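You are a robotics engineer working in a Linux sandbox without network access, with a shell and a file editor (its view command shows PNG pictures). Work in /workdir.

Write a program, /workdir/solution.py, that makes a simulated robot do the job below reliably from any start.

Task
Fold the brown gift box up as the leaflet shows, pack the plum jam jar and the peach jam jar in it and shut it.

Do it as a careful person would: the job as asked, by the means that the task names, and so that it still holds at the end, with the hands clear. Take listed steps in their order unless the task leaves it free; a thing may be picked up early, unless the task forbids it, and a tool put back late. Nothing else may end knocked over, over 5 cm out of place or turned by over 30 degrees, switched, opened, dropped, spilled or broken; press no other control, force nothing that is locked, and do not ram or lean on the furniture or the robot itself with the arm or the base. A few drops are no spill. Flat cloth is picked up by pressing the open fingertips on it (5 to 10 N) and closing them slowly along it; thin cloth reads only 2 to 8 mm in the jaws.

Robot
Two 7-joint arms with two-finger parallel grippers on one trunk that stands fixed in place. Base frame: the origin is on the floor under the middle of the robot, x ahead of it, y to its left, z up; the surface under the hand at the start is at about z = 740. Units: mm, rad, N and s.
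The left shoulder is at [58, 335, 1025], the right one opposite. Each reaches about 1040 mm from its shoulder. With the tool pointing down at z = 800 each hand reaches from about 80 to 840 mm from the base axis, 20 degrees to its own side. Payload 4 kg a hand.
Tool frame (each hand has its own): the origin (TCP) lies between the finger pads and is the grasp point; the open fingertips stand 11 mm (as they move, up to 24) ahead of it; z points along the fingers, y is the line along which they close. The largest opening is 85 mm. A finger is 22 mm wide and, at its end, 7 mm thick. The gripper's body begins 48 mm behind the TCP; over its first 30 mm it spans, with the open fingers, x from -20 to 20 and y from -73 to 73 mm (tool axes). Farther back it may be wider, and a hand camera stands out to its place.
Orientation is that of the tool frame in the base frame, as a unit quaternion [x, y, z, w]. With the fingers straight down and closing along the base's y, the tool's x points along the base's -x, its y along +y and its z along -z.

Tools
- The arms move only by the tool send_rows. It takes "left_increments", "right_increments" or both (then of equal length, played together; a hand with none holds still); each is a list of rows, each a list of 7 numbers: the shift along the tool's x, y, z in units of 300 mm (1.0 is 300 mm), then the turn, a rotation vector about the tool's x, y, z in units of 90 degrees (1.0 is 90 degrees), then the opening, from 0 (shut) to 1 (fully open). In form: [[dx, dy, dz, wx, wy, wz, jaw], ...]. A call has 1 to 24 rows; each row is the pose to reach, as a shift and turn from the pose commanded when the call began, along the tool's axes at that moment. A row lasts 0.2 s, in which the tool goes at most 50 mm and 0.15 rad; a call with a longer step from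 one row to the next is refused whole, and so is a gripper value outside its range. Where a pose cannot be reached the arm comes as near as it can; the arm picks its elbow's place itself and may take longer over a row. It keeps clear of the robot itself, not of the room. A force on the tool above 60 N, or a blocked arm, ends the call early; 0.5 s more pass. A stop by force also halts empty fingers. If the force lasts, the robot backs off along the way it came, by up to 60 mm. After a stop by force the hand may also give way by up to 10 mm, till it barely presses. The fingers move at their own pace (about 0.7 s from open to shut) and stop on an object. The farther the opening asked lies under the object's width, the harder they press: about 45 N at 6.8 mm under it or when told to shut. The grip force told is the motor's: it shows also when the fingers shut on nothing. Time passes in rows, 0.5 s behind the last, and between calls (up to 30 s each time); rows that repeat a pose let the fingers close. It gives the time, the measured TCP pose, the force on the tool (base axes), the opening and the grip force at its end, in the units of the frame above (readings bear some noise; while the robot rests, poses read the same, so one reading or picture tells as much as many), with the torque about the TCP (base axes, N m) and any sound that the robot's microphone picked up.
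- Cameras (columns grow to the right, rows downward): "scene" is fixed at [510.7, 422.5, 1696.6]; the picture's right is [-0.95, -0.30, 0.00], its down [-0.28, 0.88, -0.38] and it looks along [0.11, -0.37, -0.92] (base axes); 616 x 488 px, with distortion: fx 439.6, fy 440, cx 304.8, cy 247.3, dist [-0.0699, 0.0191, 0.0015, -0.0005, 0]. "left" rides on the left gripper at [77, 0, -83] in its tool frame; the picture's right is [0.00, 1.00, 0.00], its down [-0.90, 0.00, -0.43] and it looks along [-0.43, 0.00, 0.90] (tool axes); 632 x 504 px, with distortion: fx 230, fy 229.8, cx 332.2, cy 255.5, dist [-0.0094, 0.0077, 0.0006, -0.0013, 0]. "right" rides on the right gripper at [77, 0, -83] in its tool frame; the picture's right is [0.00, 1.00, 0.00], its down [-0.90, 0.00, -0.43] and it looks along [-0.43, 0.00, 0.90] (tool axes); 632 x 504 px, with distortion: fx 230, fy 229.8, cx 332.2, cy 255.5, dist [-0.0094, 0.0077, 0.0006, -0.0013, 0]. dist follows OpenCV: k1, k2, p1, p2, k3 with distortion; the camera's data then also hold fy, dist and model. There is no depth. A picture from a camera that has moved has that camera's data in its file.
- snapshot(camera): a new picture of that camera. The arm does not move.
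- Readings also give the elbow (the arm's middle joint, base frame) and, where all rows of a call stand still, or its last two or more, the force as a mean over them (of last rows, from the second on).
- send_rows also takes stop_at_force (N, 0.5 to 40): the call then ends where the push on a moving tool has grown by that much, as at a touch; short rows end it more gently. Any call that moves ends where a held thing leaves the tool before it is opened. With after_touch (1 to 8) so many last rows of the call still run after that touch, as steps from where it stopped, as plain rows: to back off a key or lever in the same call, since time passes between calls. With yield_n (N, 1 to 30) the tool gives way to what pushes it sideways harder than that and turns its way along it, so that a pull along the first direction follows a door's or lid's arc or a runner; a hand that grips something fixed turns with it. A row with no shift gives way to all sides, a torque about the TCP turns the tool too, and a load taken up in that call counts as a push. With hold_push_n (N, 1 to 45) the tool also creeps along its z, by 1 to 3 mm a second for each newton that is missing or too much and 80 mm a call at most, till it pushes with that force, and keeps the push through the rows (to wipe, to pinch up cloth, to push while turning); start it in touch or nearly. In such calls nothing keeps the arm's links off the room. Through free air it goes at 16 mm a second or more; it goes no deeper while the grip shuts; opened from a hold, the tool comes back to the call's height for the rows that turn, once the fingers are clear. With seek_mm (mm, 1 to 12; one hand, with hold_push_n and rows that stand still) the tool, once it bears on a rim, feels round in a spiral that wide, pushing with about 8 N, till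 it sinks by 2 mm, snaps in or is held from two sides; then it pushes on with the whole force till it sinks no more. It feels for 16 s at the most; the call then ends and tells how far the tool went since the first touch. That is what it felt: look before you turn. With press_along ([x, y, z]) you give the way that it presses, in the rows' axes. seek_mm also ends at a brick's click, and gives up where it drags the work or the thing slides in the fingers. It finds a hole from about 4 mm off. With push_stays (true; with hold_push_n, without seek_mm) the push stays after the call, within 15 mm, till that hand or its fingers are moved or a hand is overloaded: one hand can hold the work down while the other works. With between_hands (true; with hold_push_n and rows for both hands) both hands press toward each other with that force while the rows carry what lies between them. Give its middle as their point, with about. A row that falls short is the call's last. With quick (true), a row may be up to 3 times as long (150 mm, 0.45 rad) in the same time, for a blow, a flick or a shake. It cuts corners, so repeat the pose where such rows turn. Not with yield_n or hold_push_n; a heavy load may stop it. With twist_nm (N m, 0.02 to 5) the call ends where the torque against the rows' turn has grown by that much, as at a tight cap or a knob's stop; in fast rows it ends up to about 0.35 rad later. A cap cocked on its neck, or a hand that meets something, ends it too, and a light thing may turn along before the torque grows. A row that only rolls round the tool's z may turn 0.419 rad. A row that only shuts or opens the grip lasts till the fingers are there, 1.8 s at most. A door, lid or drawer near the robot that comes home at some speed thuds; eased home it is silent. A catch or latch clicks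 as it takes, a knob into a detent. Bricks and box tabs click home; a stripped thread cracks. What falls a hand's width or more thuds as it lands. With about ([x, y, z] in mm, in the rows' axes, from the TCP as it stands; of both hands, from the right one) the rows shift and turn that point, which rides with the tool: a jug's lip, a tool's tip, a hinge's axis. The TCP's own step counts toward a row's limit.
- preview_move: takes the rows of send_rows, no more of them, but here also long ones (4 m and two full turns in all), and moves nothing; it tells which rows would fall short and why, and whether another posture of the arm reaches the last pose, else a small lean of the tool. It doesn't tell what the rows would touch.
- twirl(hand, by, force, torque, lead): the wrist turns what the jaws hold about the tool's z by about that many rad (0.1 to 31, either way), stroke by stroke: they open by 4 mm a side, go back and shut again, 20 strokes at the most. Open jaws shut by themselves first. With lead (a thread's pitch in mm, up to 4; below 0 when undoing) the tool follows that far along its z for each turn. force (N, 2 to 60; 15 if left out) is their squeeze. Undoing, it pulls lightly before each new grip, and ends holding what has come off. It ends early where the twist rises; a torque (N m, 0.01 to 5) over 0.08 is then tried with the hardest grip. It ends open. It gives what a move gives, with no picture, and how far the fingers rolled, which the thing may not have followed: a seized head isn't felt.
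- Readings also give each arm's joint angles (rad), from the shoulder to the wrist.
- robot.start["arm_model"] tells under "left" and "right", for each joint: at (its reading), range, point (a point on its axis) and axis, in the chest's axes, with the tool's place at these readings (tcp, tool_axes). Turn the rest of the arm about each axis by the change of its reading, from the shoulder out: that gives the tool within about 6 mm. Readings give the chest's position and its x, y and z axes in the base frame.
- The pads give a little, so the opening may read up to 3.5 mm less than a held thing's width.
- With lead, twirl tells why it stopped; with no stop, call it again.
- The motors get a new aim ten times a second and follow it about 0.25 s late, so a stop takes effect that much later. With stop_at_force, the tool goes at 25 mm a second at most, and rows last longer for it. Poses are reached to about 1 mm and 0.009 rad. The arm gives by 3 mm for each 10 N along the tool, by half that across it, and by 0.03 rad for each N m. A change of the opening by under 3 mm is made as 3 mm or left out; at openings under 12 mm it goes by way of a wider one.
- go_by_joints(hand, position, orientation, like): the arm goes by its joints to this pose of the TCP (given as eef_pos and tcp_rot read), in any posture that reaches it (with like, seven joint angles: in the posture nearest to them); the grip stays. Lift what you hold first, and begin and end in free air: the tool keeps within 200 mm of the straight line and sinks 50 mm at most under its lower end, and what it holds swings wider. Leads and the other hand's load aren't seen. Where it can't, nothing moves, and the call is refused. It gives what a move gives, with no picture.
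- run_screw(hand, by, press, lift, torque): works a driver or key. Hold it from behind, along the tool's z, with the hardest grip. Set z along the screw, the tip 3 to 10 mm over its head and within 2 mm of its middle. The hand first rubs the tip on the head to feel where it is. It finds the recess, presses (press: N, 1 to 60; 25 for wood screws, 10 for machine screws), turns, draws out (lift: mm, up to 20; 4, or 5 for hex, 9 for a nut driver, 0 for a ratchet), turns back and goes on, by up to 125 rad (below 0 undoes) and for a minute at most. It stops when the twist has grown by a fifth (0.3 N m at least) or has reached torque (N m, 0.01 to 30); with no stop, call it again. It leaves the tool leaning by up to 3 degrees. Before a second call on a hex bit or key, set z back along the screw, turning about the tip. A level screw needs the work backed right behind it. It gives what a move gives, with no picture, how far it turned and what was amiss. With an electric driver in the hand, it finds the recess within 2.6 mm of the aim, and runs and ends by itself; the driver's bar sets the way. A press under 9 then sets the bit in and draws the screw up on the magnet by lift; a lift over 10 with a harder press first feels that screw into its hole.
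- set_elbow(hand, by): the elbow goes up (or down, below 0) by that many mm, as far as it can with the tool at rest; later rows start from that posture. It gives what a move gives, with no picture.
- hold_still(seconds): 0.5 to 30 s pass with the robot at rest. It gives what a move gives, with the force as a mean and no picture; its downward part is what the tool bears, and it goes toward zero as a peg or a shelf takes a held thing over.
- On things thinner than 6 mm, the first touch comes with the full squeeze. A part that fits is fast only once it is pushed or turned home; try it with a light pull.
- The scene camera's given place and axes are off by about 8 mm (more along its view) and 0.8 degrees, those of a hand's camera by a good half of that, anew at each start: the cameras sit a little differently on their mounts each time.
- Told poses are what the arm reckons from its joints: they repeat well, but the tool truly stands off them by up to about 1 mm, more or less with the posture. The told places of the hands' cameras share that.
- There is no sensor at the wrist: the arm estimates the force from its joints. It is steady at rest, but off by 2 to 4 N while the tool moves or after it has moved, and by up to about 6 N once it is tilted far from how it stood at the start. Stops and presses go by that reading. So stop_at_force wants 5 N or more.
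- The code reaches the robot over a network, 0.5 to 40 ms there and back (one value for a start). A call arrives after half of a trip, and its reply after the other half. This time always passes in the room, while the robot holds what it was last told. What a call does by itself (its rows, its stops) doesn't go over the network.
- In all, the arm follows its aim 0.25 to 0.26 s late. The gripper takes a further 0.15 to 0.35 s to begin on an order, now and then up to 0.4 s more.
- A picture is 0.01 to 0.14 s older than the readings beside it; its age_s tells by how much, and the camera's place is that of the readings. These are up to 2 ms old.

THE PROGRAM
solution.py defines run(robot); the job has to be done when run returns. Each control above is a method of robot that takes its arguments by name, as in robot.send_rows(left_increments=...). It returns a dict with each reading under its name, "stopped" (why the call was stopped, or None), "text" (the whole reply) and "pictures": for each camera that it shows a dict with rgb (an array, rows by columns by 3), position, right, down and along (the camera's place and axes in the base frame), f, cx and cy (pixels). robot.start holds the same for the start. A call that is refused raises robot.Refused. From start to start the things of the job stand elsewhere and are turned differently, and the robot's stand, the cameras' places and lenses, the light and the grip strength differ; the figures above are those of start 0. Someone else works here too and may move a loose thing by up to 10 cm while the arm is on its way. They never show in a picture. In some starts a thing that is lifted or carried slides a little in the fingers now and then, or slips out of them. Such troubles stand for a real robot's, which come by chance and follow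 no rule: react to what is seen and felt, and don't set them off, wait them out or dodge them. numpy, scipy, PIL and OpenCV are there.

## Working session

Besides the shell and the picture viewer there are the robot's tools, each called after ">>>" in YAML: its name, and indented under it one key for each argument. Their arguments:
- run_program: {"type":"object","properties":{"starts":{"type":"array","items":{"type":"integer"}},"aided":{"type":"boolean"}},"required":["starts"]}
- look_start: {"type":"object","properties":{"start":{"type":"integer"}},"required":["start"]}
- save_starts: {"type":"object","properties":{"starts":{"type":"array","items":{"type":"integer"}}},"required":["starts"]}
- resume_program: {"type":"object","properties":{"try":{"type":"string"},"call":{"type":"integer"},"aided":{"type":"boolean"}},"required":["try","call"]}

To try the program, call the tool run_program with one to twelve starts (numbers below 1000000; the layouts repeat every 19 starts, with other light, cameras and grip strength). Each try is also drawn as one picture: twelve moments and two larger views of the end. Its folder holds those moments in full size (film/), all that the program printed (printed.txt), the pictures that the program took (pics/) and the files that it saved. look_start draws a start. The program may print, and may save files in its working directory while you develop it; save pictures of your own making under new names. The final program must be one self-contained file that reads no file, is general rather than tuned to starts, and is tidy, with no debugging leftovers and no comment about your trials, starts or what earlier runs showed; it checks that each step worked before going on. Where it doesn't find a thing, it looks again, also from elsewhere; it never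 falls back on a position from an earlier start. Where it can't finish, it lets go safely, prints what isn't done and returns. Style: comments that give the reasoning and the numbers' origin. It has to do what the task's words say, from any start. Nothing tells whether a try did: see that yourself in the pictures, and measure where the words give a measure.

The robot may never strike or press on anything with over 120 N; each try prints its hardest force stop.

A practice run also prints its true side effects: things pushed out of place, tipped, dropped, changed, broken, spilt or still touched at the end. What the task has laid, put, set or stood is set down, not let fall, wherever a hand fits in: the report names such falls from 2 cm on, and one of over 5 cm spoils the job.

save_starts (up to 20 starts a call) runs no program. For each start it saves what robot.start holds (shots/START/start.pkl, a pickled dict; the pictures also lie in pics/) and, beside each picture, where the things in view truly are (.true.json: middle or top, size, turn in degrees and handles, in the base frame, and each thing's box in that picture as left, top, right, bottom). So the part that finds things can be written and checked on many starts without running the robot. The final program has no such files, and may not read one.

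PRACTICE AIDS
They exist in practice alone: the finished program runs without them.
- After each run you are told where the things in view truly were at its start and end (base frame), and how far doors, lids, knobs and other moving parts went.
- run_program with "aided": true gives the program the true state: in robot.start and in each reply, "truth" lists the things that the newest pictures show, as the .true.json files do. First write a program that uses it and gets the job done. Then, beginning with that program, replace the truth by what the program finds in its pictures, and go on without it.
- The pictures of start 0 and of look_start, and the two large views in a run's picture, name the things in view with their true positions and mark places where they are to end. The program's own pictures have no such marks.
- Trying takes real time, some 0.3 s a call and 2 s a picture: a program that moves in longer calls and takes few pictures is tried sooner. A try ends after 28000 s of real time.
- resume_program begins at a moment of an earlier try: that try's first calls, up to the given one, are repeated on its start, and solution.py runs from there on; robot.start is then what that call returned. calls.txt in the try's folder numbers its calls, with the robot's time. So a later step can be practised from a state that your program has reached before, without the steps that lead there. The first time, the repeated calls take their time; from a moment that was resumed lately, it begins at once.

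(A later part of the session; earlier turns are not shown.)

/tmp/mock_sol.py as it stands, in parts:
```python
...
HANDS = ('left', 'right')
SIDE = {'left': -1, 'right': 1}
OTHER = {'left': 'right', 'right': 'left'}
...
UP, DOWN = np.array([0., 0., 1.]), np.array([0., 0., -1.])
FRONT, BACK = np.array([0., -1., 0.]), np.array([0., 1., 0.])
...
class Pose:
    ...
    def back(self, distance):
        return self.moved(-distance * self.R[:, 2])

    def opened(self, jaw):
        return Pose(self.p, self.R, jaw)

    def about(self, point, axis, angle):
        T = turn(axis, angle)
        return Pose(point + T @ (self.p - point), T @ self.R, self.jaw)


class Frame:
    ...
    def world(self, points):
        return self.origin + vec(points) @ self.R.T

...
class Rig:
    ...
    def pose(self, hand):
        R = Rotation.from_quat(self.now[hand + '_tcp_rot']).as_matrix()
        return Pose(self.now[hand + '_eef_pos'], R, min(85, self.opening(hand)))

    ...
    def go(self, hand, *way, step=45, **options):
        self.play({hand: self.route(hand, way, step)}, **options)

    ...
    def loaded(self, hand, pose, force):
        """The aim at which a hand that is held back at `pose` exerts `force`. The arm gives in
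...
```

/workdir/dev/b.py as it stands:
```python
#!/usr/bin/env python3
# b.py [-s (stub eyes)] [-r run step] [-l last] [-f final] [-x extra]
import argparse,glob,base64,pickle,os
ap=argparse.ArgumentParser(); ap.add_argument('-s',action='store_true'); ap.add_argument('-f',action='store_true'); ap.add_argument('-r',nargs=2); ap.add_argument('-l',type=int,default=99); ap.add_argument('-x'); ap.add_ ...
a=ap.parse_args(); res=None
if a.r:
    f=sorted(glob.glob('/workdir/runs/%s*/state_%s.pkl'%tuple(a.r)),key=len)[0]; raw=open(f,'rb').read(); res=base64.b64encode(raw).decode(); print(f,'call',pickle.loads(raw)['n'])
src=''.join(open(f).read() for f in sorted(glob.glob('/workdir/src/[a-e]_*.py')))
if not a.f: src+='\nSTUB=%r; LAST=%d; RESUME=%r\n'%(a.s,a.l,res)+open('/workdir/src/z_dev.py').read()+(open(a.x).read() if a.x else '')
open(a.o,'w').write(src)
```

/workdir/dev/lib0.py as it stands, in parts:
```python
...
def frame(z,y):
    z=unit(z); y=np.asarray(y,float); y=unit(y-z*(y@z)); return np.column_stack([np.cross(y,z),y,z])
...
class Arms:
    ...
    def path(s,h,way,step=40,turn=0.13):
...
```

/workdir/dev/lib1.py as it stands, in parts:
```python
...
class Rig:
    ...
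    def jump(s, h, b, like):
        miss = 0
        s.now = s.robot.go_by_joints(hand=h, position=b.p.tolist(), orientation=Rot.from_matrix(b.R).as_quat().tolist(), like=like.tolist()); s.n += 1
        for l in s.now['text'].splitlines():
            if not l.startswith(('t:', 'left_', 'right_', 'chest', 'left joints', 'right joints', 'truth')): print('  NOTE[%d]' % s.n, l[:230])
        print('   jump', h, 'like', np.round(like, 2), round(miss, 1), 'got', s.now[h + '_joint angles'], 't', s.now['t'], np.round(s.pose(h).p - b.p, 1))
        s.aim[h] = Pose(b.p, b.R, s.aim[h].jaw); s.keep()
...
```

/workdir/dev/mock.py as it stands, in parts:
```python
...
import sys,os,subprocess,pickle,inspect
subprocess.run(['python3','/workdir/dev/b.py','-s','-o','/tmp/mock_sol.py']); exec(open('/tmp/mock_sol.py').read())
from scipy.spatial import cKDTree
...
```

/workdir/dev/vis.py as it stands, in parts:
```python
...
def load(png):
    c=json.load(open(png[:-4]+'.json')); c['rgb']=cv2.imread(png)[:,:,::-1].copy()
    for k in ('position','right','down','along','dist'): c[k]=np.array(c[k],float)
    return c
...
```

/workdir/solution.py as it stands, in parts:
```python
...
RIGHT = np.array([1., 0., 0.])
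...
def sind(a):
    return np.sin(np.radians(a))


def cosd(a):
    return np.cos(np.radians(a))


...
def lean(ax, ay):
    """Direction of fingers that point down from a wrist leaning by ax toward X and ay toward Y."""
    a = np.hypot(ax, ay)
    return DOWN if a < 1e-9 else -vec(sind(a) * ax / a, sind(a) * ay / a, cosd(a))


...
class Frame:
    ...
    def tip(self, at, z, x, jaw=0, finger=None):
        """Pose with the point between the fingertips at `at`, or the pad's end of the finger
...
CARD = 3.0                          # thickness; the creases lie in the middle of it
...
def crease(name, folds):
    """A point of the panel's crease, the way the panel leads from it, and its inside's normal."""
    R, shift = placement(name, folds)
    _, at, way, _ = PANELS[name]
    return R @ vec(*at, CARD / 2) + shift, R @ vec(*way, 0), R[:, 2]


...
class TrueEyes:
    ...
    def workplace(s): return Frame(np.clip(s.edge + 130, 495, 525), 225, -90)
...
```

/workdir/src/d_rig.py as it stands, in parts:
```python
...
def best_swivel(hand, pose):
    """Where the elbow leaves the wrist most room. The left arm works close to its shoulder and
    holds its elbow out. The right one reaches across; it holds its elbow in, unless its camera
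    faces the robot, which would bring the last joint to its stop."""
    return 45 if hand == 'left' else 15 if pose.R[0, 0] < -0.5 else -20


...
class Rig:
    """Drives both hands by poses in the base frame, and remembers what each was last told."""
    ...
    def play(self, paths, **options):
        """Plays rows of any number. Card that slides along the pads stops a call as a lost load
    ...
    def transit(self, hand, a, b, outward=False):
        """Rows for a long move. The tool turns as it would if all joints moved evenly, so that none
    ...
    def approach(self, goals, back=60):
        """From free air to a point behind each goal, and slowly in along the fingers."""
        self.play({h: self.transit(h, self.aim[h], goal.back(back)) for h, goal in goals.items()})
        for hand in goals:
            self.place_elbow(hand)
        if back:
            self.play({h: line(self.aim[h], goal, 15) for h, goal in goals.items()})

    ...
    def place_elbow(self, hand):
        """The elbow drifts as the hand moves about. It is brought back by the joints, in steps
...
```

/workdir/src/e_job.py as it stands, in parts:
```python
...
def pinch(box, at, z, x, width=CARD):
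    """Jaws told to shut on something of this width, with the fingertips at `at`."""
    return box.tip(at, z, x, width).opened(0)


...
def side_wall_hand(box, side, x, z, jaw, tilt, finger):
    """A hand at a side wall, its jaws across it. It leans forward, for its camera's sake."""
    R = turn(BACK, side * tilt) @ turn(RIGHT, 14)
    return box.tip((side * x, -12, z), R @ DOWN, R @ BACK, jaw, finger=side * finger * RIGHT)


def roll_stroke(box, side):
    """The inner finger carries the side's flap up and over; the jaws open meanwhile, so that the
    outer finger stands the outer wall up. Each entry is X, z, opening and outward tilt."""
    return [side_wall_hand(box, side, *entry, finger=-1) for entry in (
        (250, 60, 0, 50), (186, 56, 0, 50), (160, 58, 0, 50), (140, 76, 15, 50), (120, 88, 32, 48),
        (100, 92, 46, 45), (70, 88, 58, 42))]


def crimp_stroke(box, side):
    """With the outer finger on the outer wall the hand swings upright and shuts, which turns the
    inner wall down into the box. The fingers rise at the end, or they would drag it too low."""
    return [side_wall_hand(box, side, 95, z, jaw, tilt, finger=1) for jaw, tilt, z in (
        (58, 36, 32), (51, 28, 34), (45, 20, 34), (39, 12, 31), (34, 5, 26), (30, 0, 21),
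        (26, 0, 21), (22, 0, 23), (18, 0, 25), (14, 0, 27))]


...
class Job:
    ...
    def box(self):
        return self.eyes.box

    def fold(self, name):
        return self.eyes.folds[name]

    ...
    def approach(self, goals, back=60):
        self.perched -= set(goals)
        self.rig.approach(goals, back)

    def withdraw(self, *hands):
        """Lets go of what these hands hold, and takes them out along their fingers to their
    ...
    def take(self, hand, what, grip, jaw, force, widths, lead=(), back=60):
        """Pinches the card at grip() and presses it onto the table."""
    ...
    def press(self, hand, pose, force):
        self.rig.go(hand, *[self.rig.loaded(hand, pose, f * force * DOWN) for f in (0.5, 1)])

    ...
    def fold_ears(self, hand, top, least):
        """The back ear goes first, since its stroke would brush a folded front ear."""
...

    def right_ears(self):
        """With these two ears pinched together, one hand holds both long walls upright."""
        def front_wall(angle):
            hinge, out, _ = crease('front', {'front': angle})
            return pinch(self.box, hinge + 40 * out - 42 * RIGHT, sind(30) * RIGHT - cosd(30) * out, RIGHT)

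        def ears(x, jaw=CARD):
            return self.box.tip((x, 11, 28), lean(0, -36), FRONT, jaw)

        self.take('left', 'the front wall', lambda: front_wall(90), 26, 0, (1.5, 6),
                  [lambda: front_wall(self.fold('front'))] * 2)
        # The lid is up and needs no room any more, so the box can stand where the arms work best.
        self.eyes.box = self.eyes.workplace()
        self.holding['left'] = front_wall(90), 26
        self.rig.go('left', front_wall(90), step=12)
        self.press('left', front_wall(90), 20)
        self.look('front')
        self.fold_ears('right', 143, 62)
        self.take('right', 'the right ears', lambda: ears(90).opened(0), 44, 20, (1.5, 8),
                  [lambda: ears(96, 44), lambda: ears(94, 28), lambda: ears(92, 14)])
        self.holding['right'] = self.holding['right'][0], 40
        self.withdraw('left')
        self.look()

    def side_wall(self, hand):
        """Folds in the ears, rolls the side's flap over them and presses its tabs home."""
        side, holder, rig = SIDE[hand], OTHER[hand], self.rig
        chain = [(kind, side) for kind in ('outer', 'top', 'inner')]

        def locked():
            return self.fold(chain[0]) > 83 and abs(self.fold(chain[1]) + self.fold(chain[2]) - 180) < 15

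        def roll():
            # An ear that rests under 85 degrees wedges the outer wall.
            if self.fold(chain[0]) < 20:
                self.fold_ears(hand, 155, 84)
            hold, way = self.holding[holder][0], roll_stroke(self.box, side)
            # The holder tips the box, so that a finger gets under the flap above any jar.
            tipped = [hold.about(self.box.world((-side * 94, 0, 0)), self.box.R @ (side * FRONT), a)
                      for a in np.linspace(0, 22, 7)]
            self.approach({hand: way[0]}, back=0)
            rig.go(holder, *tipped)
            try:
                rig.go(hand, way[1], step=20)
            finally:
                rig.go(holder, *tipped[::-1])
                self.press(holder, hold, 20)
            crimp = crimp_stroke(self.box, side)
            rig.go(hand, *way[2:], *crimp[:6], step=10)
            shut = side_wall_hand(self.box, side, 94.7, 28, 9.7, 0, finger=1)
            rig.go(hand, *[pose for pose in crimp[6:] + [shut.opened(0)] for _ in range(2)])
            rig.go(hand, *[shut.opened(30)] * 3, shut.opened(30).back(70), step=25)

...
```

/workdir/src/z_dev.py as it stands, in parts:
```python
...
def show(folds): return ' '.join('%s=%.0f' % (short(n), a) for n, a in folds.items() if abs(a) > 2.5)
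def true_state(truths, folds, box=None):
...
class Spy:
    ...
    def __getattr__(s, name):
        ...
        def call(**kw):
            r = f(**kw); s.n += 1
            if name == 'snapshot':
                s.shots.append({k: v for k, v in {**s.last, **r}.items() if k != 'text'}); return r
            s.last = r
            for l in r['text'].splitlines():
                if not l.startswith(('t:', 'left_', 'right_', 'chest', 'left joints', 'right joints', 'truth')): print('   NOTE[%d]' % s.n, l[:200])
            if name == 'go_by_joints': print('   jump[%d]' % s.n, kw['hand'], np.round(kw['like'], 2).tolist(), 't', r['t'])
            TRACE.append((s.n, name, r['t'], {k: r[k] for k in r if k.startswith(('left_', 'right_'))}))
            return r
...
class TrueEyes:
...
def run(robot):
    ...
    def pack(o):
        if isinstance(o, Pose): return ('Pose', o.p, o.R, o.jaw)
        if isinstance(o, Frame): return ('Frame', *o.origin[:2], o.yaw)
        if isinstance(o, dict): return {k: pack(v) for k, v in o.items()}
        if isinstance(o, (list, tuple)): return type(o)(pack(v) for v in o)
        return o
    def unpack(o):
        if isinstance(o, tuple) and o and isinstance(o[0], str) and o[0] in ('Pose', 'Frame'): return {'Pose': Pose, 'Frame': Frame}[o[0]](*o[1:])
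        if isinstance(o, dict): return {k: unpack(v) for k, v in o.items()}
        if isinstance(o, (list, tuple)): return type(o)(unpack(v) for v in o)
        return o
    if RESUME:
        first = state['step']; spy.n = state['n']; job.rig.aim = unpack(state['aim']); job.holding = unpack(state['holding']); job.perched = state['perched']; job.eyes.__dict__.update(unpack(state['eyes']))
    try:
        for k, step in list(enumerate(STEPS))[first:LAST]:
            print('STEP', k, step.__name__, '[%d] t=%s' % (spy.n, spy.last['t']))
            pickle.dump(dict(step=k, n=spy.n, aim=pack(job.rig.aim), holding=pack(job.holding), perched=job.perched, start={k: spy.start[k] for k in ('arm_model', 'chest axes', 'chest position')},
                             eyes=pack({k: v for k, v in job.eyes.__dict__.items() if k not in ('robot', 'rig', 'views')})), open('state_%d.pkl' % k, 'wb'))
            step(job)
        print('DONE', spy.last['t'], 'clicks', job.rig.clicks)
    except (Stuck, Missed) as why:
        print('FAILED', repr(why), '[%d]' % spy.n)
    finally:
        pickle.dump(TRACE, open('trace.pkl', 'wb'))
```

```bash
cd /workdir && python3 - <<'E'
s=open('dev/b.py').read()
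s=s.replace("ap.add_argument('-l'","ap.add_argument('-k'); ap.add_argument('-l'")
s=s.replace("raw=open(f,'rb').read(); res=","""raw=open(f,'rb').read()
    if a.k:
        st=pickle.loads(raw); L=pickle.load(open(os.path.dirname(f)+'/look_%03d.pkl'%int(a.k),'rb')); st['n']=int(a.k); st['eyes']['box']=('Frame',*L['box']); st['eyes']['folds']=L['folds']; st['fresh']=True; raw=pickle.dumps(st)
    res=""")
open('dev/b.py','w').write(s)
s=open('src/z_dev.py').read()
s=s.replace("job.eyes.__dict__.update(unpack(state['eyes']))","""job.eyes.__dict__.update(unpack(state['eyes']))
        if state.get('fresh'): job.rig.aim.update({h: job.rig.pose(h) for h in job.perched})""")
a=s.index("    try:\n        for k, step in list(enumerate(STEPS))"); b=s.index("            step(job)")
s=s[:a]+'''    def save(name, k):
        pickle.dump(dict(step=k, n=spy.n, aim=pack(job.rig.aim), holding=pack(job.holding), perched=job.perched, start={k: spy.start[k] for k in ('arm_model', 'chest axes', 'chest position')},
                         eyes=pack({k: v for k, v in job.eyes.__dict__.items() if k not in ('robot', 'rig', 'views')})), open('state_%s.pkl' % name, 'wb'))
    plain = job.look
    def look(*a): plain(*a); save('c%d' % spy.n, k)
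    job.look = look
    try:
        for k, step in list(enumerate(STEPS))[first:LAST]:
            print('STEP', k, step.__name__, '[%d] t=%s' % (spy.n, spy.last['t']))
            save(k, k)
'''+s[b:]
s=s.replace("            if name == 'go_by_joints': print('   jump[%d]' % s.n, kw['hand'], np.round(kw['like'], 2).tolist(), 't', r['t'])\n","")
s=s.replace("if not l.startswith(('t:', 'left_',","if not l.startswith(('stops so far', 't:', 'left_',").replace("print('   NOTE[%d]' % s.n, l[:200])","print('   NOTE[%d]' % s.n, l[:130])")
s+='''

def probe(job, tag, cam='scene'):
    r = job.rig.robot.snapshot(camera=cam); box, seen, jars = true_state([r['truth']], job.eyes.folds, job.box); now = job.rig.now
    print('   probe[%d] %s (%.1f %.1f %.1f)' % (job.rig.robot.n, tag, *box.origin[:2], box.yaw), show(seen), '|', *['%s F%s o%.1f z%.1f' % (h[0], np.round(now[h + '_force']).tolist(), now[h + '_opening'], now[h + '_eef_pos'][2] - 740) for h in HANDS])
'''
open('src/z_dev.py','w').write(s)
E
cat > dev/x1.py <<'E'

def xroll(self, hand='left'):
    side, holder, rig = SIDE[hand], OTHER[hand], self.rig
    hold, way = self.holding[holder][0], roll_stroke(self.box, side)
    tipped = [hold.about(self.box.world((-side * 94, 0, 0)), self.box.R @ (side * FRONT), a) for a in np.linspace(0, 22, 7)]
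    self.approach({hand: way[0]}, back=0)
    rig.go(holder, *tipped); rig.go(hand, way[1], step=20); rig.go(holder, *tipped[::-1]); self.press(holder, hold, 20)
    crimp = crimp_stroke(self.box, side)
    rig.go(hand, *way[2:5], step=10); probe(self, 'r4', hand)
    rig.go(hand, *way[5:], step=10); probe(self, 'rolled', hand)
    for k, c in enumerate(crimp):
        rig.go(hand, c, c, step=10)
        if k in (0, 2, 4, 5, 7, 9): probe(self, 'crimp%d' % k, hand)
    shut = side_wall_hand(self.box, side, 94.7, 28, 9.7, 0, finger=1).opened(8)
    rig.go(hand, shut, shut, shut); probe(self, 'shut', hand)
    for f in (15, 25, 35, 45):
        rig.go(hand, rig.loaded(hand, shut, f * DOWN), step=3); probe(self, 'down%d' % f, hand)
    rig.go(hand, *[rig.pose(hand).opened(30)] * 3); probe(self, 'open', hand)
STEPS = [xroll] * 6
E
python3 dev/b.py -s -r 040_start10 5 -k 95 -l 6 -x dev/x1.py; sed -n 94,97p runs/040_start10/calls.txt
```

```text
/workdir/runs/040_start10/state_5.pkl call 95
94 230.8 s send_rows
95 230.8 s snapshot
96 233.9 s send_rows
97 235.8 s send_rows
```

>>> resume_program:
  try: "040_start10"
  call: 95
  aided: true

```text
start 10: the program ran to its end; ended at 266 s after 39 calls; force stops 0; side effects: gift box right front ear is still touched; gift box right back ear is still touched; gift box left inner is still touched; picture: runs/041_start10/film.png
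truly, at the start (base frame, mm): brown gift box middle [415.0, 189.0, 741.0], turned -98.0 degrees; plum jam jar middle [357.0, -161.0, 763.0], turned -84.0 degrees; brown gift box inside top [419.0, 188.0, 743.0], turned -98.0 degrees; peach jam jar middle [476.0, -112.0, 763.0], turned -92.0 degrees; brown gift box left back ear middle [515.0, 289.0, 741.0], turned to 0.0 degrees (shut 90.0, open 0.0); brown gift box back wall middle [500.0, 176.0, 741.0], turned to -0.0 degrees (shut 90.0, open 0.0); brown gift box left outer wall middle [433.0, 312.0, 741.0], turned to -0.0 degrees (shut 90.0, open 0.0); brown gift box left wall top middle [438.0, 347.0, 741.0], turned to 0.0 degrees (shut 90.0, open 0.0); brown gift box left lid wing middle [598.0, 268.0, 741.0], turned to 0.0 degrees (shut 90.0, open 0.0); brown gift box lid middle [583.0, 164.0, 741.0], turned to -0.0 degrees (shut 90.0, open 0.0); brown gift box left inner wall middle [443.0, 381.0, 741.0], turned to 0.0 degrees (shut 90.0, open 0.0); brown gift box left front ear middle [348.0, 313.0, 741.0], turned to -0.0 degrees (shut 90.0, open 0.0); brown gift box front wall middle [331.0, 201.0, 741.0], turned to 0.0 degrees (shut 90.0, open 0.0); brown gift box right lid wing middle [567.0, 60.0, 741.0], turned to 0.0 degrees (shut 90.0, open 0.0); brown gift box right back ear middle [481.0, 64.0, 741.0], turned to 0.0 degrees (shut 90.0, open 0.0); brown gift box right inner wall middle [387.0, -3.0, 741.0], turned to 0.0 degrees (shut 90.0, open 0.0)
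truly, at the end (base frame, mm): brown gift box middle [498.0, 224.0, 742.0], turned -90.0 degrees; brown gift box inside top [502.0, 224.0, 743.0], turned -90.0 degrees; brown gift box right front ear middle [468.0, 134.0, 771.0], turned to 89.6 degrees (shut 90.0, open 0.0); brown gift box left outer wall middle [498.0, 318.0, 773.0], turned to 89.2 degrees (shut 90.0, open 0.0); brown gift box left inner wall middle [498.0, 305.0, 777.0], turned to 104.4 degrees (shut 90.0, open 0.0); brown gift box right back ear middle [528.0, 134.0, 772.0], turned to 89.5 degrees (shut 90.0, open 0.0); brown gift box left wall top middle [498.0, 315.0, 806.0], turned to 63.2 degrees (shut 90.0, open 0.0); brown gift box right outer wall middle [498.0, 99.0, 742.0], turned to 0.7 degrees (shut 90.0, open 0.0); brown gift box right wall top middle [498.0, 64.0, 742.0], turned to 1.2 degrees (shut 90.0, open 0.0); brown gift box front wall middle [444.0, 224.0, 773.0], turned to 91.2 degrees (shut 90.0, open 0.0); brown gift box right lid wing middle [552.0, 119.0, 857.0], turned to 0.0 degrees (shut 90.0, open 0.0); brown gift box back wall middle [552.0, 224.0, 773.0], turned to 89.9 degrees (shut 90.0, open 0.0); brown gift box right inner wall middle [498.0, 30.0, 744.0], turned to 1.3 degrees (shut 90.0, open 0.0); brown gift box left lid wing middle [552.0, 329.0, 857.0], turned to 0.0 degrees (shut 90.0, open 0.0); brown gift box lid middle [552.0, 224.0, 857.0], turned to -0.1 degrees (shut 90.0, open 0.0); brown gift box tuck flap middle [552.0, 224.0, 937.0], turned to -0.0 degrees (shut 90.0, open 0.0)
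truly, parts that move: brown gift box left back ear turns from 90 (shut) to 0 (open) degrees: 0 at the start, -36.6 to 150.6 on the way, 89.4 at the end; brown gift box back wall turns from 90 (shut) to 0 (open) degrees: -0 at the start, -0 to 149.5 on the way, 89.9 at the end; brown gift box left outer wall turns from 90 (shut) to 0 (open) degrees: -0 at the start, -0 to 90.4 on the way, 89.2 at the end; brown gift box left wall top turns from 90 (shut) to 0 (open) degrees: 0 at the start, 0 to 72.9 on the way, 63.2 at the end; brown gift box left lid wing turns from 90 (shut) to 0 (open) degrees: 0 at the start, 0 to 0 on the way, 0 at the end; brown gift box lid turns from 90 (shut) to 0 (open) degrees: -0 at the start, -0.4 to 0.1 on the way, -0.1 at the end; brown gift box left inner wall turns from 90 (shut) to 0 (open) degrees: 0 at the start, 0 to 110.7 on the way, 104.4 at the end; brown gift box left front ear turns from 90 (shut) to 0 (open) degrees: -0 at the start, -3.8 to 153.3 on the way, 89.5 at the end
9 FRO=92 BAC=91 | l F[1.0, -1.0, 1.0] o31.7 z90.6 r F[-0.0, -0.0, 10.0] o2.9 z38.7
   probe[104] rolled (499.0 223.0 -90.3) rFE=90 lT=41 rBE=90 lI=12 lO=90 lFE=90 lBE=90 FRO=92 BAC=91 | l F[-0.0, 2.0, 3.0] o58.7 z82.1 r F[0.0, -0.0, 10.0] o2.9 z38.7
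   probe[106] crimp0 (499.0 222.9 -90.4) lT=70 rFE=90 lI=22 lFE=90 rBE=90 lO=90 lBE=90 FRO=92 BAC=90 | l F[-1.0, 1.0, 9.0] o59.8 z66.1 r F[0.0, -1.0, 10.0] o2.9 z38.7
   NOTE[108] stopped in row 2 (left hand): the held thing left the tool; the commanded pose is now the measured one
   probe[110] crimp2 (498.8 222.5 -90.4) lT=71 rFE=90 lI=48 lFE=90 lO=90 rBE=90 lBE=90 FRO=91 BAC=90 | l F[-0.0, 1.0, 7.0] o46.1 z62.4 r F[-0.0, -1.0, -1.0] o3.2 z39.2
   probe[113] crimp4 (498.8 222.0 -90.3) lI=75 rFE=90 lFE=90 lT=72 lO=90 rBE=91 lBE=90 FRO=91 BAC=90 | l F[-1.0, 1.0, 5.0] o34.6 z50.7 r F[0.0, -1.0, -0.0] o3.2 z39.0
   NOTE[114] stopped in row 2 (left hand): the held thing left the tool; the commanded pose is now the measured one
   probe[116] crimp5 (498.8 222.3 -90.3) lI=83 lFE=90 rFE=90 lO=89 lT=73 rBE=90 lBE=89 FRO=91 BAC=90 | l F[0.0, 1.0, 5.0] o30.2 z45.0 r F[-1.0, -0.0, 0.0] o3.2 z39.1
   probe[119] crimp7 (498.1 222.0 -90.0) lFE=90 lI=91 rFE=91 lO=89 lT=72 rBE=91 lBE=90 FRO=91 BAC=90 | l F[1.0, 1.0, 0.0] o22.7 z45.0 r F[-1.0, -2.0, 0.0] o3.2 z39.1
   probe[122] crimp9 (498.9 221.8 -90.2) lFE=90 lI=101 lO=89 rFE=90 lT=72 rBE=90 lBE=90 FRO=91 BAC=90 | l F[-0.0, 2.0, -2.0] o14.8 z49.4 r F[-1.0, -4.0, 2.0] o3.2 z40.1
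   probe[124] shut (498.9 221.8 -90.2) lFE=90 lI=111 lO=90 rFE=90 lT=69 rBE=90 lBE=90 FRO=91 BAC=90 | l F[0.0, 2.0, -1.0] o9.7 z50.9 r F[-1.0, -3.0, 1.0] o3.2 z40.3
   probe[126] down15 (497.4 221.7 -89.6) lFE=90 lI=111 lO=90 rFE=91 lT=69 rBE=91 lBE=90 FRO=91 BAC=90 | l F[2.0, 3.0, 4.0] o9.7 z45.4 r F[-2.0, -3.0, 0.0] o3.2 z39.2
   probe[128] down25 (497.0 221.6 -89.6) lFE=90 lI=111 lO=90 rFE=91 lT=69 rBE=91 lBE=90 FRO=91 BAC=90 | l F[2.0, 1.0, 6.0] o9.4 z41.3 r F[-2.0, -2.0, 0.0] o3.2 z39.2
   probe[130] down35 (497.1 221.8 -89.6) lFE=90 lI=110 lO=90 rFE=91 lT=70 rBE=91 lBE=90 FRO=91 BAC=90 | l F[3.0, 2.0, 5.0] o9.4 z35.8 r F[-2.0, -2.0, 0.0] o3.2 z39.2
   probe[132] down45 (496.9 222.0 -89.6) lFE=90 rFE=91 lO=90 lI=110 rBE=91 lT=70 lBE=90 FRO=91 BAC=90 | l F[3.0, 1.0, 5.0] o9.4 z30.7 r F[-2.0, -2.0, -0.0] o3.2 z39.2
   probe[134] open (497.8 224.1 -90.0) lFE=90 rFE=90 lO=89 lI=104 rBE=90 lT=63 lBE=89 FRO=91 BAC=90 | l F[1.0, -2.0, 2.0] o30.2 z30.7 r F[-0.0, 0.0, 0.0] o3.2 z39.1
DONE 266.1 clicks 0
```

```bash
cd /workdir && cat > dev/x1.py <<'E'

def xroll(self, hand='left'):
    side, holder, rig = SIDE[hand], OTHER[hand], self.rig
    hold, way = self.holding[holder][0], roll_stroke(self.box, side)
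    tipped = [hold.about(self.box.world((-side * 94, 0, 0)), self.box.R @ (side * FRONT), a) for a in np.linspace(0, 22, 7)]
    self.approach({hand: way[0]}, back=0)
    rig.go(holder, *tipped); rig.go(hand, way[1], step=20); rig.go(holder, *tipped[::-1]); self.press(holder, hold, 20)
    crimp = crimp_stroke(self.box, side)
    rig.go(hand, *way[2:], step=10)
    for x, z, jaw, tilt in ((65, 74, 58, 42), (63, 64, 58, 40), (63, 58, 58, 38), (56, 55, 54, 32)):
        c = side_wall_hand(self.box, side, x, z, jaw, tilt, finger=-1)
        rig.go(hand, c, c, step=6); probe(self, 'tip %d %d' % (x, z), hand)
    for k, c in list(enumerate(crimp))[2:]:
        rig.go(hand, c, c, step=10)
        if k in (2, 4, 5, 7, 9): probe(self, 'crimp%d' % k, hand)
    shut = side_wall_hand(self.box, side, 94.7, 28, 9.7, 0, finger=1).opened(0)
    rig.go(hand, shut, shut, shut); probe(self, 'shut', hand)
    rig.go(hand, *[shut.opened(30)] * 3, shut.opened(30).back(70)); probe(self, 'open', hand)
STEPS = [xroll] * 6
E
python3 dev/b.py -s -r 040_start10 5 -k 95 -l 6 -x dev/x1.py
```

```text
/workdir/runs/040_start10/state_5.pkl call 95
```

>>> resume_program:
  try: "040_start10"
  call: 95
  aided: true

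```text
start 10: the program ran to its end; ended at 269 s after 32 calls; force stops 0; side effects: gift box right front ear is still touched; gift box right back ear is still touched; gift box left inner is still touched; picture: runs/042_start10/film.png
truly, at the start (base frame, mm): brown gift box middle [415.0, 189.0, 741.0], turned -98.0 degrees; plum jam jar middle [357.0, -161.0, 763.0], turned -84.0 degrees; brown gift box inside top [419.0, 188.0, 743.0], turned -98.0 degrees; peach jam jar middle [476.0, -112.0, 763.0], turned -92.0 degrees; brown gift box left back ear middle [515.0, 289.0, 741.0], turned to 0.0 degrees (shut 90.0, open 0.0); brown gift box back wall middle [500.0, 176.0, 741.0], turned to -0.0 degrees (shut 90.0, open 0.0); brown gift box left outer wall middle [433.0, 312.0, 741.0], turned to -0.0 degrees (shut 90.0, open 0.0); brown gift box left wall top middle [438.0, 347.0, 741.0], turned to 0.0 degrees (shut 90.0, open 0.0); brown gift box left lid wing middle [598.0, 268.0, 741.0], turned to 0.0 degrees (shut 90.0, open 0.0); brown gift box lid middle [583.0, 164.0, 741.0], turned to -0.0 degrees (shut 90.0, open 0.0); brown gift box left inner wall middle [443.0, 381.0, 741.0], turned to 0.0 degrees (shut 90.0, open 0.0); brown gift box left front ear middle [348.0, 313.0, 741.0], turned to -0.0 degrees (shut 90.0, open 0.0); brown gift box front wall middle [331.0, 201.0, 741.0], turned to 0.0 degrees (shut 90.0, open 0.0); brown gift box right lid wing middle [567.0, 60.0, 741.0], turned to 0.0 degrees (shut 90.0, open 0.0); brown gift box right back ear middle [481.0, 64.0, 741.0], turned to 0.0 degrees (shut 90.0, open 0.0); brown gift box right inner wall middle [387.0, -3.0, 741.0], turned to 0.0 degrees (shut 90.0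, open 0.0)
truly, at the end (base frame, mm): brown gift box middle [498.0, 223.0, 742.0], turned -90.0 degrees; brown gift box inside top [502.0, 223.0, 743.0], turned -90.0 degrees; brown gift box right front ear middle [469.0, 133.0, 771.0], turned to 90.0 degrees (shut 90.0, open 0.0); brown gift box right back ear middle [528.0, 133.0, 772.0], turned to 90.0 degrees (shut 90.0, open 0.0); brown gift box left inner wall middle [499.0, 303.0, 824.0], turned to 20.5 degrees (shut 90.0, open 0.0); brown gift box right outer wall middle [498.0, 98.0, 742.0], turned to 0.7 degrees (shut 90.0, open 0.0); brown gift box left wall top middle [499.0, 331.0, 805.0], turned to 52.9 degrees (shut 90.0, open 0.0); brown gift box right wall top middle [498.0, 63.0, 742.0], turned to 1.2 degrees (shut 90.0, open 0.0); brown gift box left front ear middle [469.0, 313.0, 771.0], turned to 90.2 degrees (shut 90.0, open 0.0); brown gift box left lid wing middle [552.0, 328.0, 857.0], turned to 0.0 degrees (shut 90.0, open 0.0); brown gift box left outer wall middle [499.0, 325.0, 772.0], turned to 74.2 degrees (shut 90.0, open 0.0); brown gift box front wall middle [445.0, 223.0, 773.0], turned to 91.4 degrees (shut 90.0, open 0.0); brown gift box right lid wing middle [552.0, 118.0, 857.0], turned to 0.0 degrees (shut 90.0, open 0.0); brown gift box back wall middle [552.0, 223.0, 773.0], turned to 90.2 degrees (shut 90.0, open 0.0); brown gift box left back ear middle [529.0, 314.0, 772.0], turned to 88.4 degrees (shut 90.0, open 0.0); brown gift box right inner wall middle [498.0, 29.0, 744.0], turned to 1.3 degrees (shut 90.0, open 0.0)
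truly, parts that move: brown gift box left back ear turns from 90 (shut) to 0 (open) degrees: 0 at the start, 0 to 90.1 on the way, 88.4 at the end; brown gift box back wall turns from 90 (shut) to 0 (open) degrees: -0 at the start, -0 to 90.5 on the way, 90.2 at the end; brown gift box left outer wall turns from 90 (shut) to 0 (open) degrees: -0 at the start, -0 to 90.4 on the way, 74.2 at the end; brown gift box left wall top turns from 90 (shut) to 0 (open) degrees: 0 at the start, 0 to 76.7 on the way, 52.9 at the end; brown gift box left lid wing turns from 90 (shut) to 0 (open) degrees: 0 at the start, 0 to 0 on the way, 0 at the end; brown gift box lid turns from 90 (shut) to 0 (open) degrees: -0 at the start, -0 to -0 on the way, -0 at the end; brown gift box left inner wall turns from 90 (shut) to 0 (open) degrees: 0 at the start, 0 to 37.8 on the way, 20.5 at the end; brown gift box left front ear turns from 90 (shut) to 0 (open) degrees: -0 at the start, -0 to 97.1 on the way, 90.2 at the end
STEP 5 xroll [95] t=230.8
   probe[103] tip 65 74 (499.3 223.5 -90.6) lT=67 rFE=90 rBE=90 lFE=90 lO=90 lI=12 lBE=90 FRO=92 BAC=90 | l F[-0.0, 0.0, 6.0] o58.0 z68.2 r F[-1.0, -1.0, 9.0] o2.9 z38.8
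   probe[105] tip 63 64 (499.3 223.4 -90.6) lT=69 rFE=90 lFE=90 lO=90 rBE=90 lI=23 lBE=90 FRO=92 BAC=90 | l F[1.0, 1.0, 11.0] o58.7 z62.7 r F[-1.0, -0.0, 8.0] o2.9 z38.8
   probe[107] tip 63 58 (499.3 223.4 -90.6) lT=69 rFE=90 lFE=90 lO=90 rBE=90 lI=23 lBE=90 FRO=92 BAC=90 | l F[1.0, 2.0, 21.0] o60.5 z62.6 r F[-1.0, -0.0, 9.0] o2.9 z38.8
   probe[109] tip 56 55 (499.2 223.4 -90.6) lT=69 rFE=90 lI=23 rBE=90 lFE=90 lO=90 lBE=90 FRO=93 BAC=90 | l F[1.0, -2.0, 32.0] o59.8 z68.8 r F[-1.0, -0.0, 8.0] o2.9 z38.8
   probe[111] crimp2 (499.3 223.5 -90.6) rFE=90 lT=69 lI=23 rBE=90 lFE=90 lO=90 lBE=90 FRO=93 BAC=90 | l F[0.0, -3.0, 31.0] o58.3 z73.3 r F[-0.0, 0.0, 8.0] o2.9 z38.8
   probe[114] crimp4 (499.0 223.0 -90.3) lT=68 rFE=90 lFE=90 lI=25 lO=90 rBE=90 lBE=90 FRO=92 BAC=90 | l F[-2.0, 8.0, 21.0] o45.7 z58.6 r F[-1.0, -1.0, 9.0] o2.9 z38.8
   probe[116] crimp5 (498.7 222.6 -90.4) rFE=90 lFE=90 lO=90 lT=73 lI=38 rBE=90 lBE=90 FRO=91 BAC=90 | l F[2.0, 2.0, 12.0] o45.4 z48.4 r F[1.0, -0.0, 11.0] o3.2 z39.3
   probe[119] crimp7 (498.7 222.7 -90.3) rFE=90 lFE=90 lO=89 lT=74 lI=37 rBE=90 lBE=90 FRO=91 BAC=90 | l F[4.0, -2.0, 7.0] o44.6 z48.4 r F[1.0, -1.0, 11.0] o2.9 z39.2
   probe[122] crimp9 (498.1 223.1 -90.0) rFE=90 lT=76 lFE=90 lO=89 lI=34 rBE=90 lBE=89 FRO=91 BAC=90 | l F[1.0, -2.0, 6.0] o38.9 z52.3 r F[1.0, -1.0, 11.0] o2.9 z39.2
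   probe[124] shut (498.1 223.0 -90.0) lT=77 rFE=90 lFE=90 lO=88 lI=34 rBE=90 lBE=89 FRO=91 BAC=90 | l F[1.0, -5.0, 4.0] o38.2 z52.8 r F[1.0, -1.0, 11.0] o2.9 z39.2
   NOTE[125] stopped in row 5 (left hand): the held thing left the tool; the commanded pose is now the measured one
   probe[127] open (498.1 223.1 -90.0) rFE=90 rBE=90 lI=20 lT=53 lFE=90 lO=74 FRO=91 BAC=90 lBE=88 | l F[2.0, -2.0, 0.0] o29.9 z119.5 r F[0.0, -0.0, 1.0] o2.9 z39.0
DONE 268.8 clicks 0
```

```bash
cd /workdir && python3 - <<'E'
s=open('src/e_job.py').read()
a=s.index("    def right_ears(self):"); b=s.index("    def side_wall(self, hand):")
s=s[:a]+'''    def right_ears(self):
        """With these two ears pinched together, one hand holds both long walls upright. They are
        held at 88 degrees: from 91 on, a side's inner wall no longer passes between them."""
        def front_wall(angle=88):
            hinge, out, _ = crease('front', {'front': angle})
            return pinch(self.box, hinge + 40 * out - 42 * RIGHT, sind(30) * RIGHT - cosd(30) * out, RIGHT)

        def ears(x, z, jaw):
            return self.box.tip((x, 8, z), lean(0, -22), FRONT, max(jaw, CARD)).opened(jaw)

        self.take('left', 'the front wall', front_wall, 26, 0, (1.5, 6),
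                  [lambda: front_wall(self.fold('front'))] * 2)
        # The lid is up and needs no room any more, so the box can stand where the arms work best.
        self.eyes.box = self.eyes.workplace()
        self.holding['left'] = front_wall(), 26
        self.rig.go('left', front_wall(), step=12)
        self.press('left', front_wall(), 20)
        self.look('front')
        self.fold_ears('right', 143, 62)
        self.take('right', 'the right ears', lambda: ears(90, 32, 0), 44, 0, (1.5, 8),
                  [lambda: ears(96, 32, 44), lambda: ears(94, 32, 28), lambda: ears(92, 32, 14)])
        # Dragging the ears down stands the back wall up, which the ear's stroke has pushed out.
        # The fingertips then stand on the bottom, so that their push does not lean the walls in.
        hold = ears(90, 7, 0)
        self.rig.go('right', ears(90, 16, 0), step=4)
        self.rig.go('right', *[ears(90, 16, 16)] * 3, ears(90, 7, 16), step=4)
        self.press('right', ears(90, 7, 16), 20)
        self.rig.go('right', *[self.rig.loaded('right', hold, 20 * DOWN)] * 3)
        self.holding['right'] = hold, 40
        self.withdraw('left')
        self.look()

'''+s[b:]
s=s.replace("""        (100, 92, 46, 45), (70, 88, 58, 42))]""","""        (100, 92, 46, 45), (70, 88, 58, 42), (65, 74, 58, 42), (63, 62, 58, 39), (63, 62, 58, 39), (56, 58, 54, 32))]""")
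s=s.replace("(58, 36, 32), (51, 28, 34), (45, 20, 34),","(45, 20, 34),").replace("*crimp[:6], step=10","*crimp[:4], step=10").replace("crimp[6:]","crimp[4:]")
open('src/e_job.py','w').write(s)
s=open('src/d_rig.py').read()
s=s.replace("""    return 45 if hand == 'left' else 15 if pose.R[0, 0] < -0.5 else -20""","""    outward = np.degrees(np.arcsin(SIDE[hand] * pose.R[1, 2]))
    if hand == 'left':
        return 45 + 0.6 * outward
    return 15 if pose.R[0, 0] < -0.5 else -20 + 0.4 * outward""")
s=s.replace("""        self.play({h: self.transit(h, self.aim[h], goal.back(back)) for h, goal in goals.items()})
""","""        for hand in goals:
            self.place_elbow(hand)
        self.play({h: self.transit(h, self.aim[h], goal.back(back)) for h, goal in goals.items()})
""")
open('src/d_rig.py','w').write(s)
E
cat > dev/x1.py <<'E'

_go = Rig.go
def go(self, hand, *way, **kw):
    _go(self, hand, *way, **kw)
    import inspect
    f = inspect.stack()[1]
    if f.function in ('roll', 'right_ears'): probe(f.frame.f_locals['self'], '%s:%d' % (f.function, f.lineno), hand)
Rig.go = go
E
python3 dev/b.py -s -r 040_start10 4 -l 7 -x dev/x1.py; python3 -c "
import runpy; S=runpy.run_path('/workdir/solution.py'); F=S['Frame'](500,200)
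for h,s in (('left',-1),('right',1)): print(S['best_swivel'](h,F.tip((s*195,0,100),S['lean'](s*50,0),S['UP'])))"
```

```text
/workdir/runs/040_start10/state_4.pkl call 48
75.0
3.552713678800501e-15
```

>>> resume_program:
  try: "040_start10"
  call: 48
  aided: true

```text
start 10: the program ran to its end; ended at 311 s after 96 calls; force stops 1, the hardest at 78 N; side effects: gift box is still touched; gift box right front ear is still touched; gift box right back ear is still touched; gift box right side is still touched; picture: runs/043_start10/film.png
truly, at the start (base frame, mm): brown gift box middle [415.0, 189.0, 741.0], turned -98.0 degrees; plum jam jar middle [357.0, -161.0, 763.0], turned -84.0 degrees; brown gift box inside top [419.0, 188.0, 743.0], turned -98.0 degrees; peach jam jar middle [476.0, -112.0, 763.0], turned -92.0 degrees; brown gift box left back ear middle [515.0, 289.0, 741.0], turned to 0.0 degrees (shut 90.0, open 0.0); brown gift box back wall middle [500.0, 176.0, 741.0], turned to -0.0 degrees (shut 90.0, open 0.0); brown gift box left outer wall middle [433.0, 312.0, 741.0], turned to -0.0 degrees (shut 90.0, open 0.0); brown gift box left wall top middle [438.0, 347.0, 741.0], turned to 0.0 degrees (shut 90.0, open 0.0); brown gift box left lid wing middle [598.0, 268.0, 741.0], turned to 0.0 degrees (shut 90.0, open 0.0); brown gift box lid middle [583.0, 164.0, 741.0], turned to -0.0 degrees (shut 90.0, open 0.0); brown gift box left inner wall middle [443.0, 381.0, 741.0], turned to 0.0 degrees (shut 90.0, open 0.0); brown gift box left front ear middle [348.0, 313.0, 741.0], turned to -0.0 degrees (shut 90.0, open 0.0); brown gift box front wall middle [331.0, 201.0, 741.0], turned to 0.0 degrees (shut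 90.0, open 0.0); brown gift box right lid wing middle [567.0, 60.0, 741.0], turned to 0.0 degrees (shut 90.0, open 0.0); brown gift box right back ear middle [481.0, 64.0, 741.0], turned to 0.0 degrees (shut 90.0, open 0.0); brown gift box right inner wall middle [387.0, -3.0, 741.0], turned to 0.0 degrees (shut 90.0, open 0.0)
truly, at the end (base frame, mm): brown gift box middle [497.0, 228.0, 742.0], turned -89.0 degrees; plum jam jar middle [357.0, -161.0, 763.0], turned -84.0 degrees; brown gift box inside top [501.0, 228.0, 743.0], turned -89.0 degrees; peach jam jar middle [476.0, -112.0, 763.0], turned -92.0 degrees; brown gift box right front ear middle [468.0, 138.0, 771.0], turned to 90.2 degrees (shut 90.0, open 0.0); brown gift box right back ear middle [527.0, 139.0, 771.0], turned to 90.1 degrees (shut 90.0, open 0.0); brown gift box right outer wall middle [498.0, 103.0, 744.0], turned to 5.2 degrees (shut 90.0, open 0.0); brown gift box right wall top middle [499.0, 69.0, 748.0], turned to 1.0 degrees (shut 90.0, open 0.0); brown gift box front wall middle [443.0, 228.0, 773.0], turned to 91.2 degrees (shut 90.0, open 0.0); brown gift box right inner wall middle [499.0, 34.0, 751.0], turned to 0.2 degrees (shut 90.0, open 0.0); brown gift box right lid wing middle [551.0, 124.0, 857.0], turned to 0.0 degrees (shut 90.0, open 0.0); brown gift box back wall middle [550.0, 229.0, 773.0], turned to 90.8 degrees (shut 90.0, open 0.0); brown gift box left inner wall middle [495.0, 338.0, 815.0], turned to 72.9 degrees (shut 90.0, open 0.0); brown gift box left lid wing middle [549.0, 334.0, 857.0], turned to -0.3 degrees (shut 90.0, open 0.0); brown gift box left wall top middle [495.0, 362.0, 794.0], turned to 20.9 degrees (shut 90.0, open 0.0); brown gift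 box lid middle [550.0, 229.0, 857.0], turned to -1.4 degrees (shut 90.0, open 0.0)
truly, parts that move: brown gift box left back ear turns from 90 (shut) to 0 (open) degrees: 0 at the start, -36.6 to 141.5 on the way, 88 at the end; brown gift box back wall turns from 90 (shut) to 0 (open) degrees: -0 at the start, -0 to 149.5 on the way, 90.8 at the end; brown gift box left outer wall turns from 90 (shut) to 0 (open) degrees: -0 at the start, -0 to 90.6 on the way, 62.7 at the end; brown gift box left wall top turns from 90 (shut) to 0 (open) degrees: 0 at the start, -4.9 to 77.9 on the way, 20.9 at the end; brown gift box left lid wing turns from 90 (shut) to 0 (open) degrees: 0 at the start, -0.3 to 0 on the way, -0.3 at the end; brown gift box lid turns from 90 (shut) to 0 (open) degrees: -0 at the start, -1.4 to 0.1 on the way, -1.4 at the end; brown gift box left inner wall turns from 90 (shut) to 0 (open) degrees: 0 at the start, 0 to 127.7 on the way, 72.9 at the end; brown gift box left front ear turns from 90 (shut) to 0 (open) degrees: -0 at the start, -3.8 to 151.1 on the way, 88.2 at the end
.1 -90.3) FRO=88 BAC=82 lFE=88 lBE=88 lO=50 lT=44 lI=58 rFE=90 rBE=90 rO=5 | unseen [] | sw [61, 16]
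   probe[119] roll:764 (497.9 211.8 -91.4) rFE=90 rO=21 rBE=90 FRO=88 BAC=81 lT=44 lO=50 lFE=88 | l F[-1.0, -4.0, 2.0] o0.0 z75.1 r F[2.0, 0.0, 2.0] o2.9 z29.1
   probe[121] roll:766 (497.9 211.7 -91.4) rFE=90 rO=21 rBE=90 FRO=88 BAC=81 lO=50 lT=44 lFE=88 | l F[-1.0, -1.0, 2.0] o0.0 z70.3 r F[-2.0, -1.0, 3.0] o2.9 z29.1
   probe[123] roll:768 (498.1 227.2 -90.0) rFE=90 rBE=90 rO=8 lT=44 lI=58 lO=50 FRO=88 BAC=82 lFE=88 | l F[-1.0, -2.0, 2.0] o0.0 z70.6 r F[0.0, -1.0, 2.0] o3.2 z29.8
   NOTE[125] stopped in row 23 (left hand): the force on the tool passed its limit at 78 N (the readings are from after the stop); the commande
roll the left side wall: stopped in row 23 (left hand): the force on the tool passed its limit at 78 N (the readings are from after the stop); the commanded pose is now the measured one
   NOTE[126] stopped in row 4 (left hand): the held thing left the tool; the commanded pose is now the measured one
  look[128] t=285 l (498.7 226.2 -89.6) FRO=88 BAC=88 lFE=88 lBE=88 lO=51 lT=28 lI=61 rFE=91 rBE=90 rO=5 | unseen [] | sw [81, 17]
   probe[131] roll:764 (497.0 210.4 -90.8) rFE=91 rBE=91 rO=21 FRO=88 BAC=88 lT=28 lO=51 lFE=88 | l F[0.0, -3.0, 3.0] o0.0 z74.9 r F[1.0, 1.0, 0.0] o2.9 z29.4
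   probe[133] roll:766 (497.6 210.2 -90.8) rFE=91 rBE=91 rO=21 FRO=88 BAC=88 lO=51 lT=28 lFE=88 | l F[-0.0, -3.0, 2.0] o0.0 z70.7 r F[-0.0, -0.0, 1.0] o2.9 z29.2
   probe[135] roll:768 (497.2 227.7 -89.5) rFE=90 rBE=90 rO=8 lT=28 lI=61 lO=50 FRO=88 BAC=88 lFE=88 | l F[-0.0, -3.0, 2.0] o0.0 z70.9 r F[2.0, -0.0, 1.0] o2.9 z29.9
   probe[138] roll:771 (498.0 227.5 -89.8) lI=119 rFE=90 rBE=90 lFE=117 rO=5 lO=86 lBE=115 FRO=92 BAC=91 | l F[-11.0, 0.0, 50.0] o50.4 z69.2 r F[3.0, 1.0, 18.0] o2.9 z28.8
   probe[140] roll:773 (497.9 227.8 -89.9) lI=120 rFE=90 rBE=90 lFE=111 rO=5 lO=86 lBE=110 FRO=92 BAC=91 | l F[-6.0, -19.0, 30.0] o49.3 z67.8 r F[3.0, 0.0, 18.0] o2.9 z28.9
   NOTE[141] left hand out of reach, approached as far as the arm can: row 1 (row 1: the arm can't take that pose from this posture; short by 0
roll the left side wall: the left hand is out of reach
   NOTE[142] stopped in row 4 (left hand): the held thing left the tool; the commanded pose is now the measured one
  look[144] t=311 l (496.7 228.1 -89.4) FRO=91 BAC=91 lFE=88 lBE=88 lO=51 lT=21 lI=73 rFE=90 rBE=90 rO=5 | unseen [] | sw [59, 19]
FAILED Stuck('could not roll the left side wall') [144]
```

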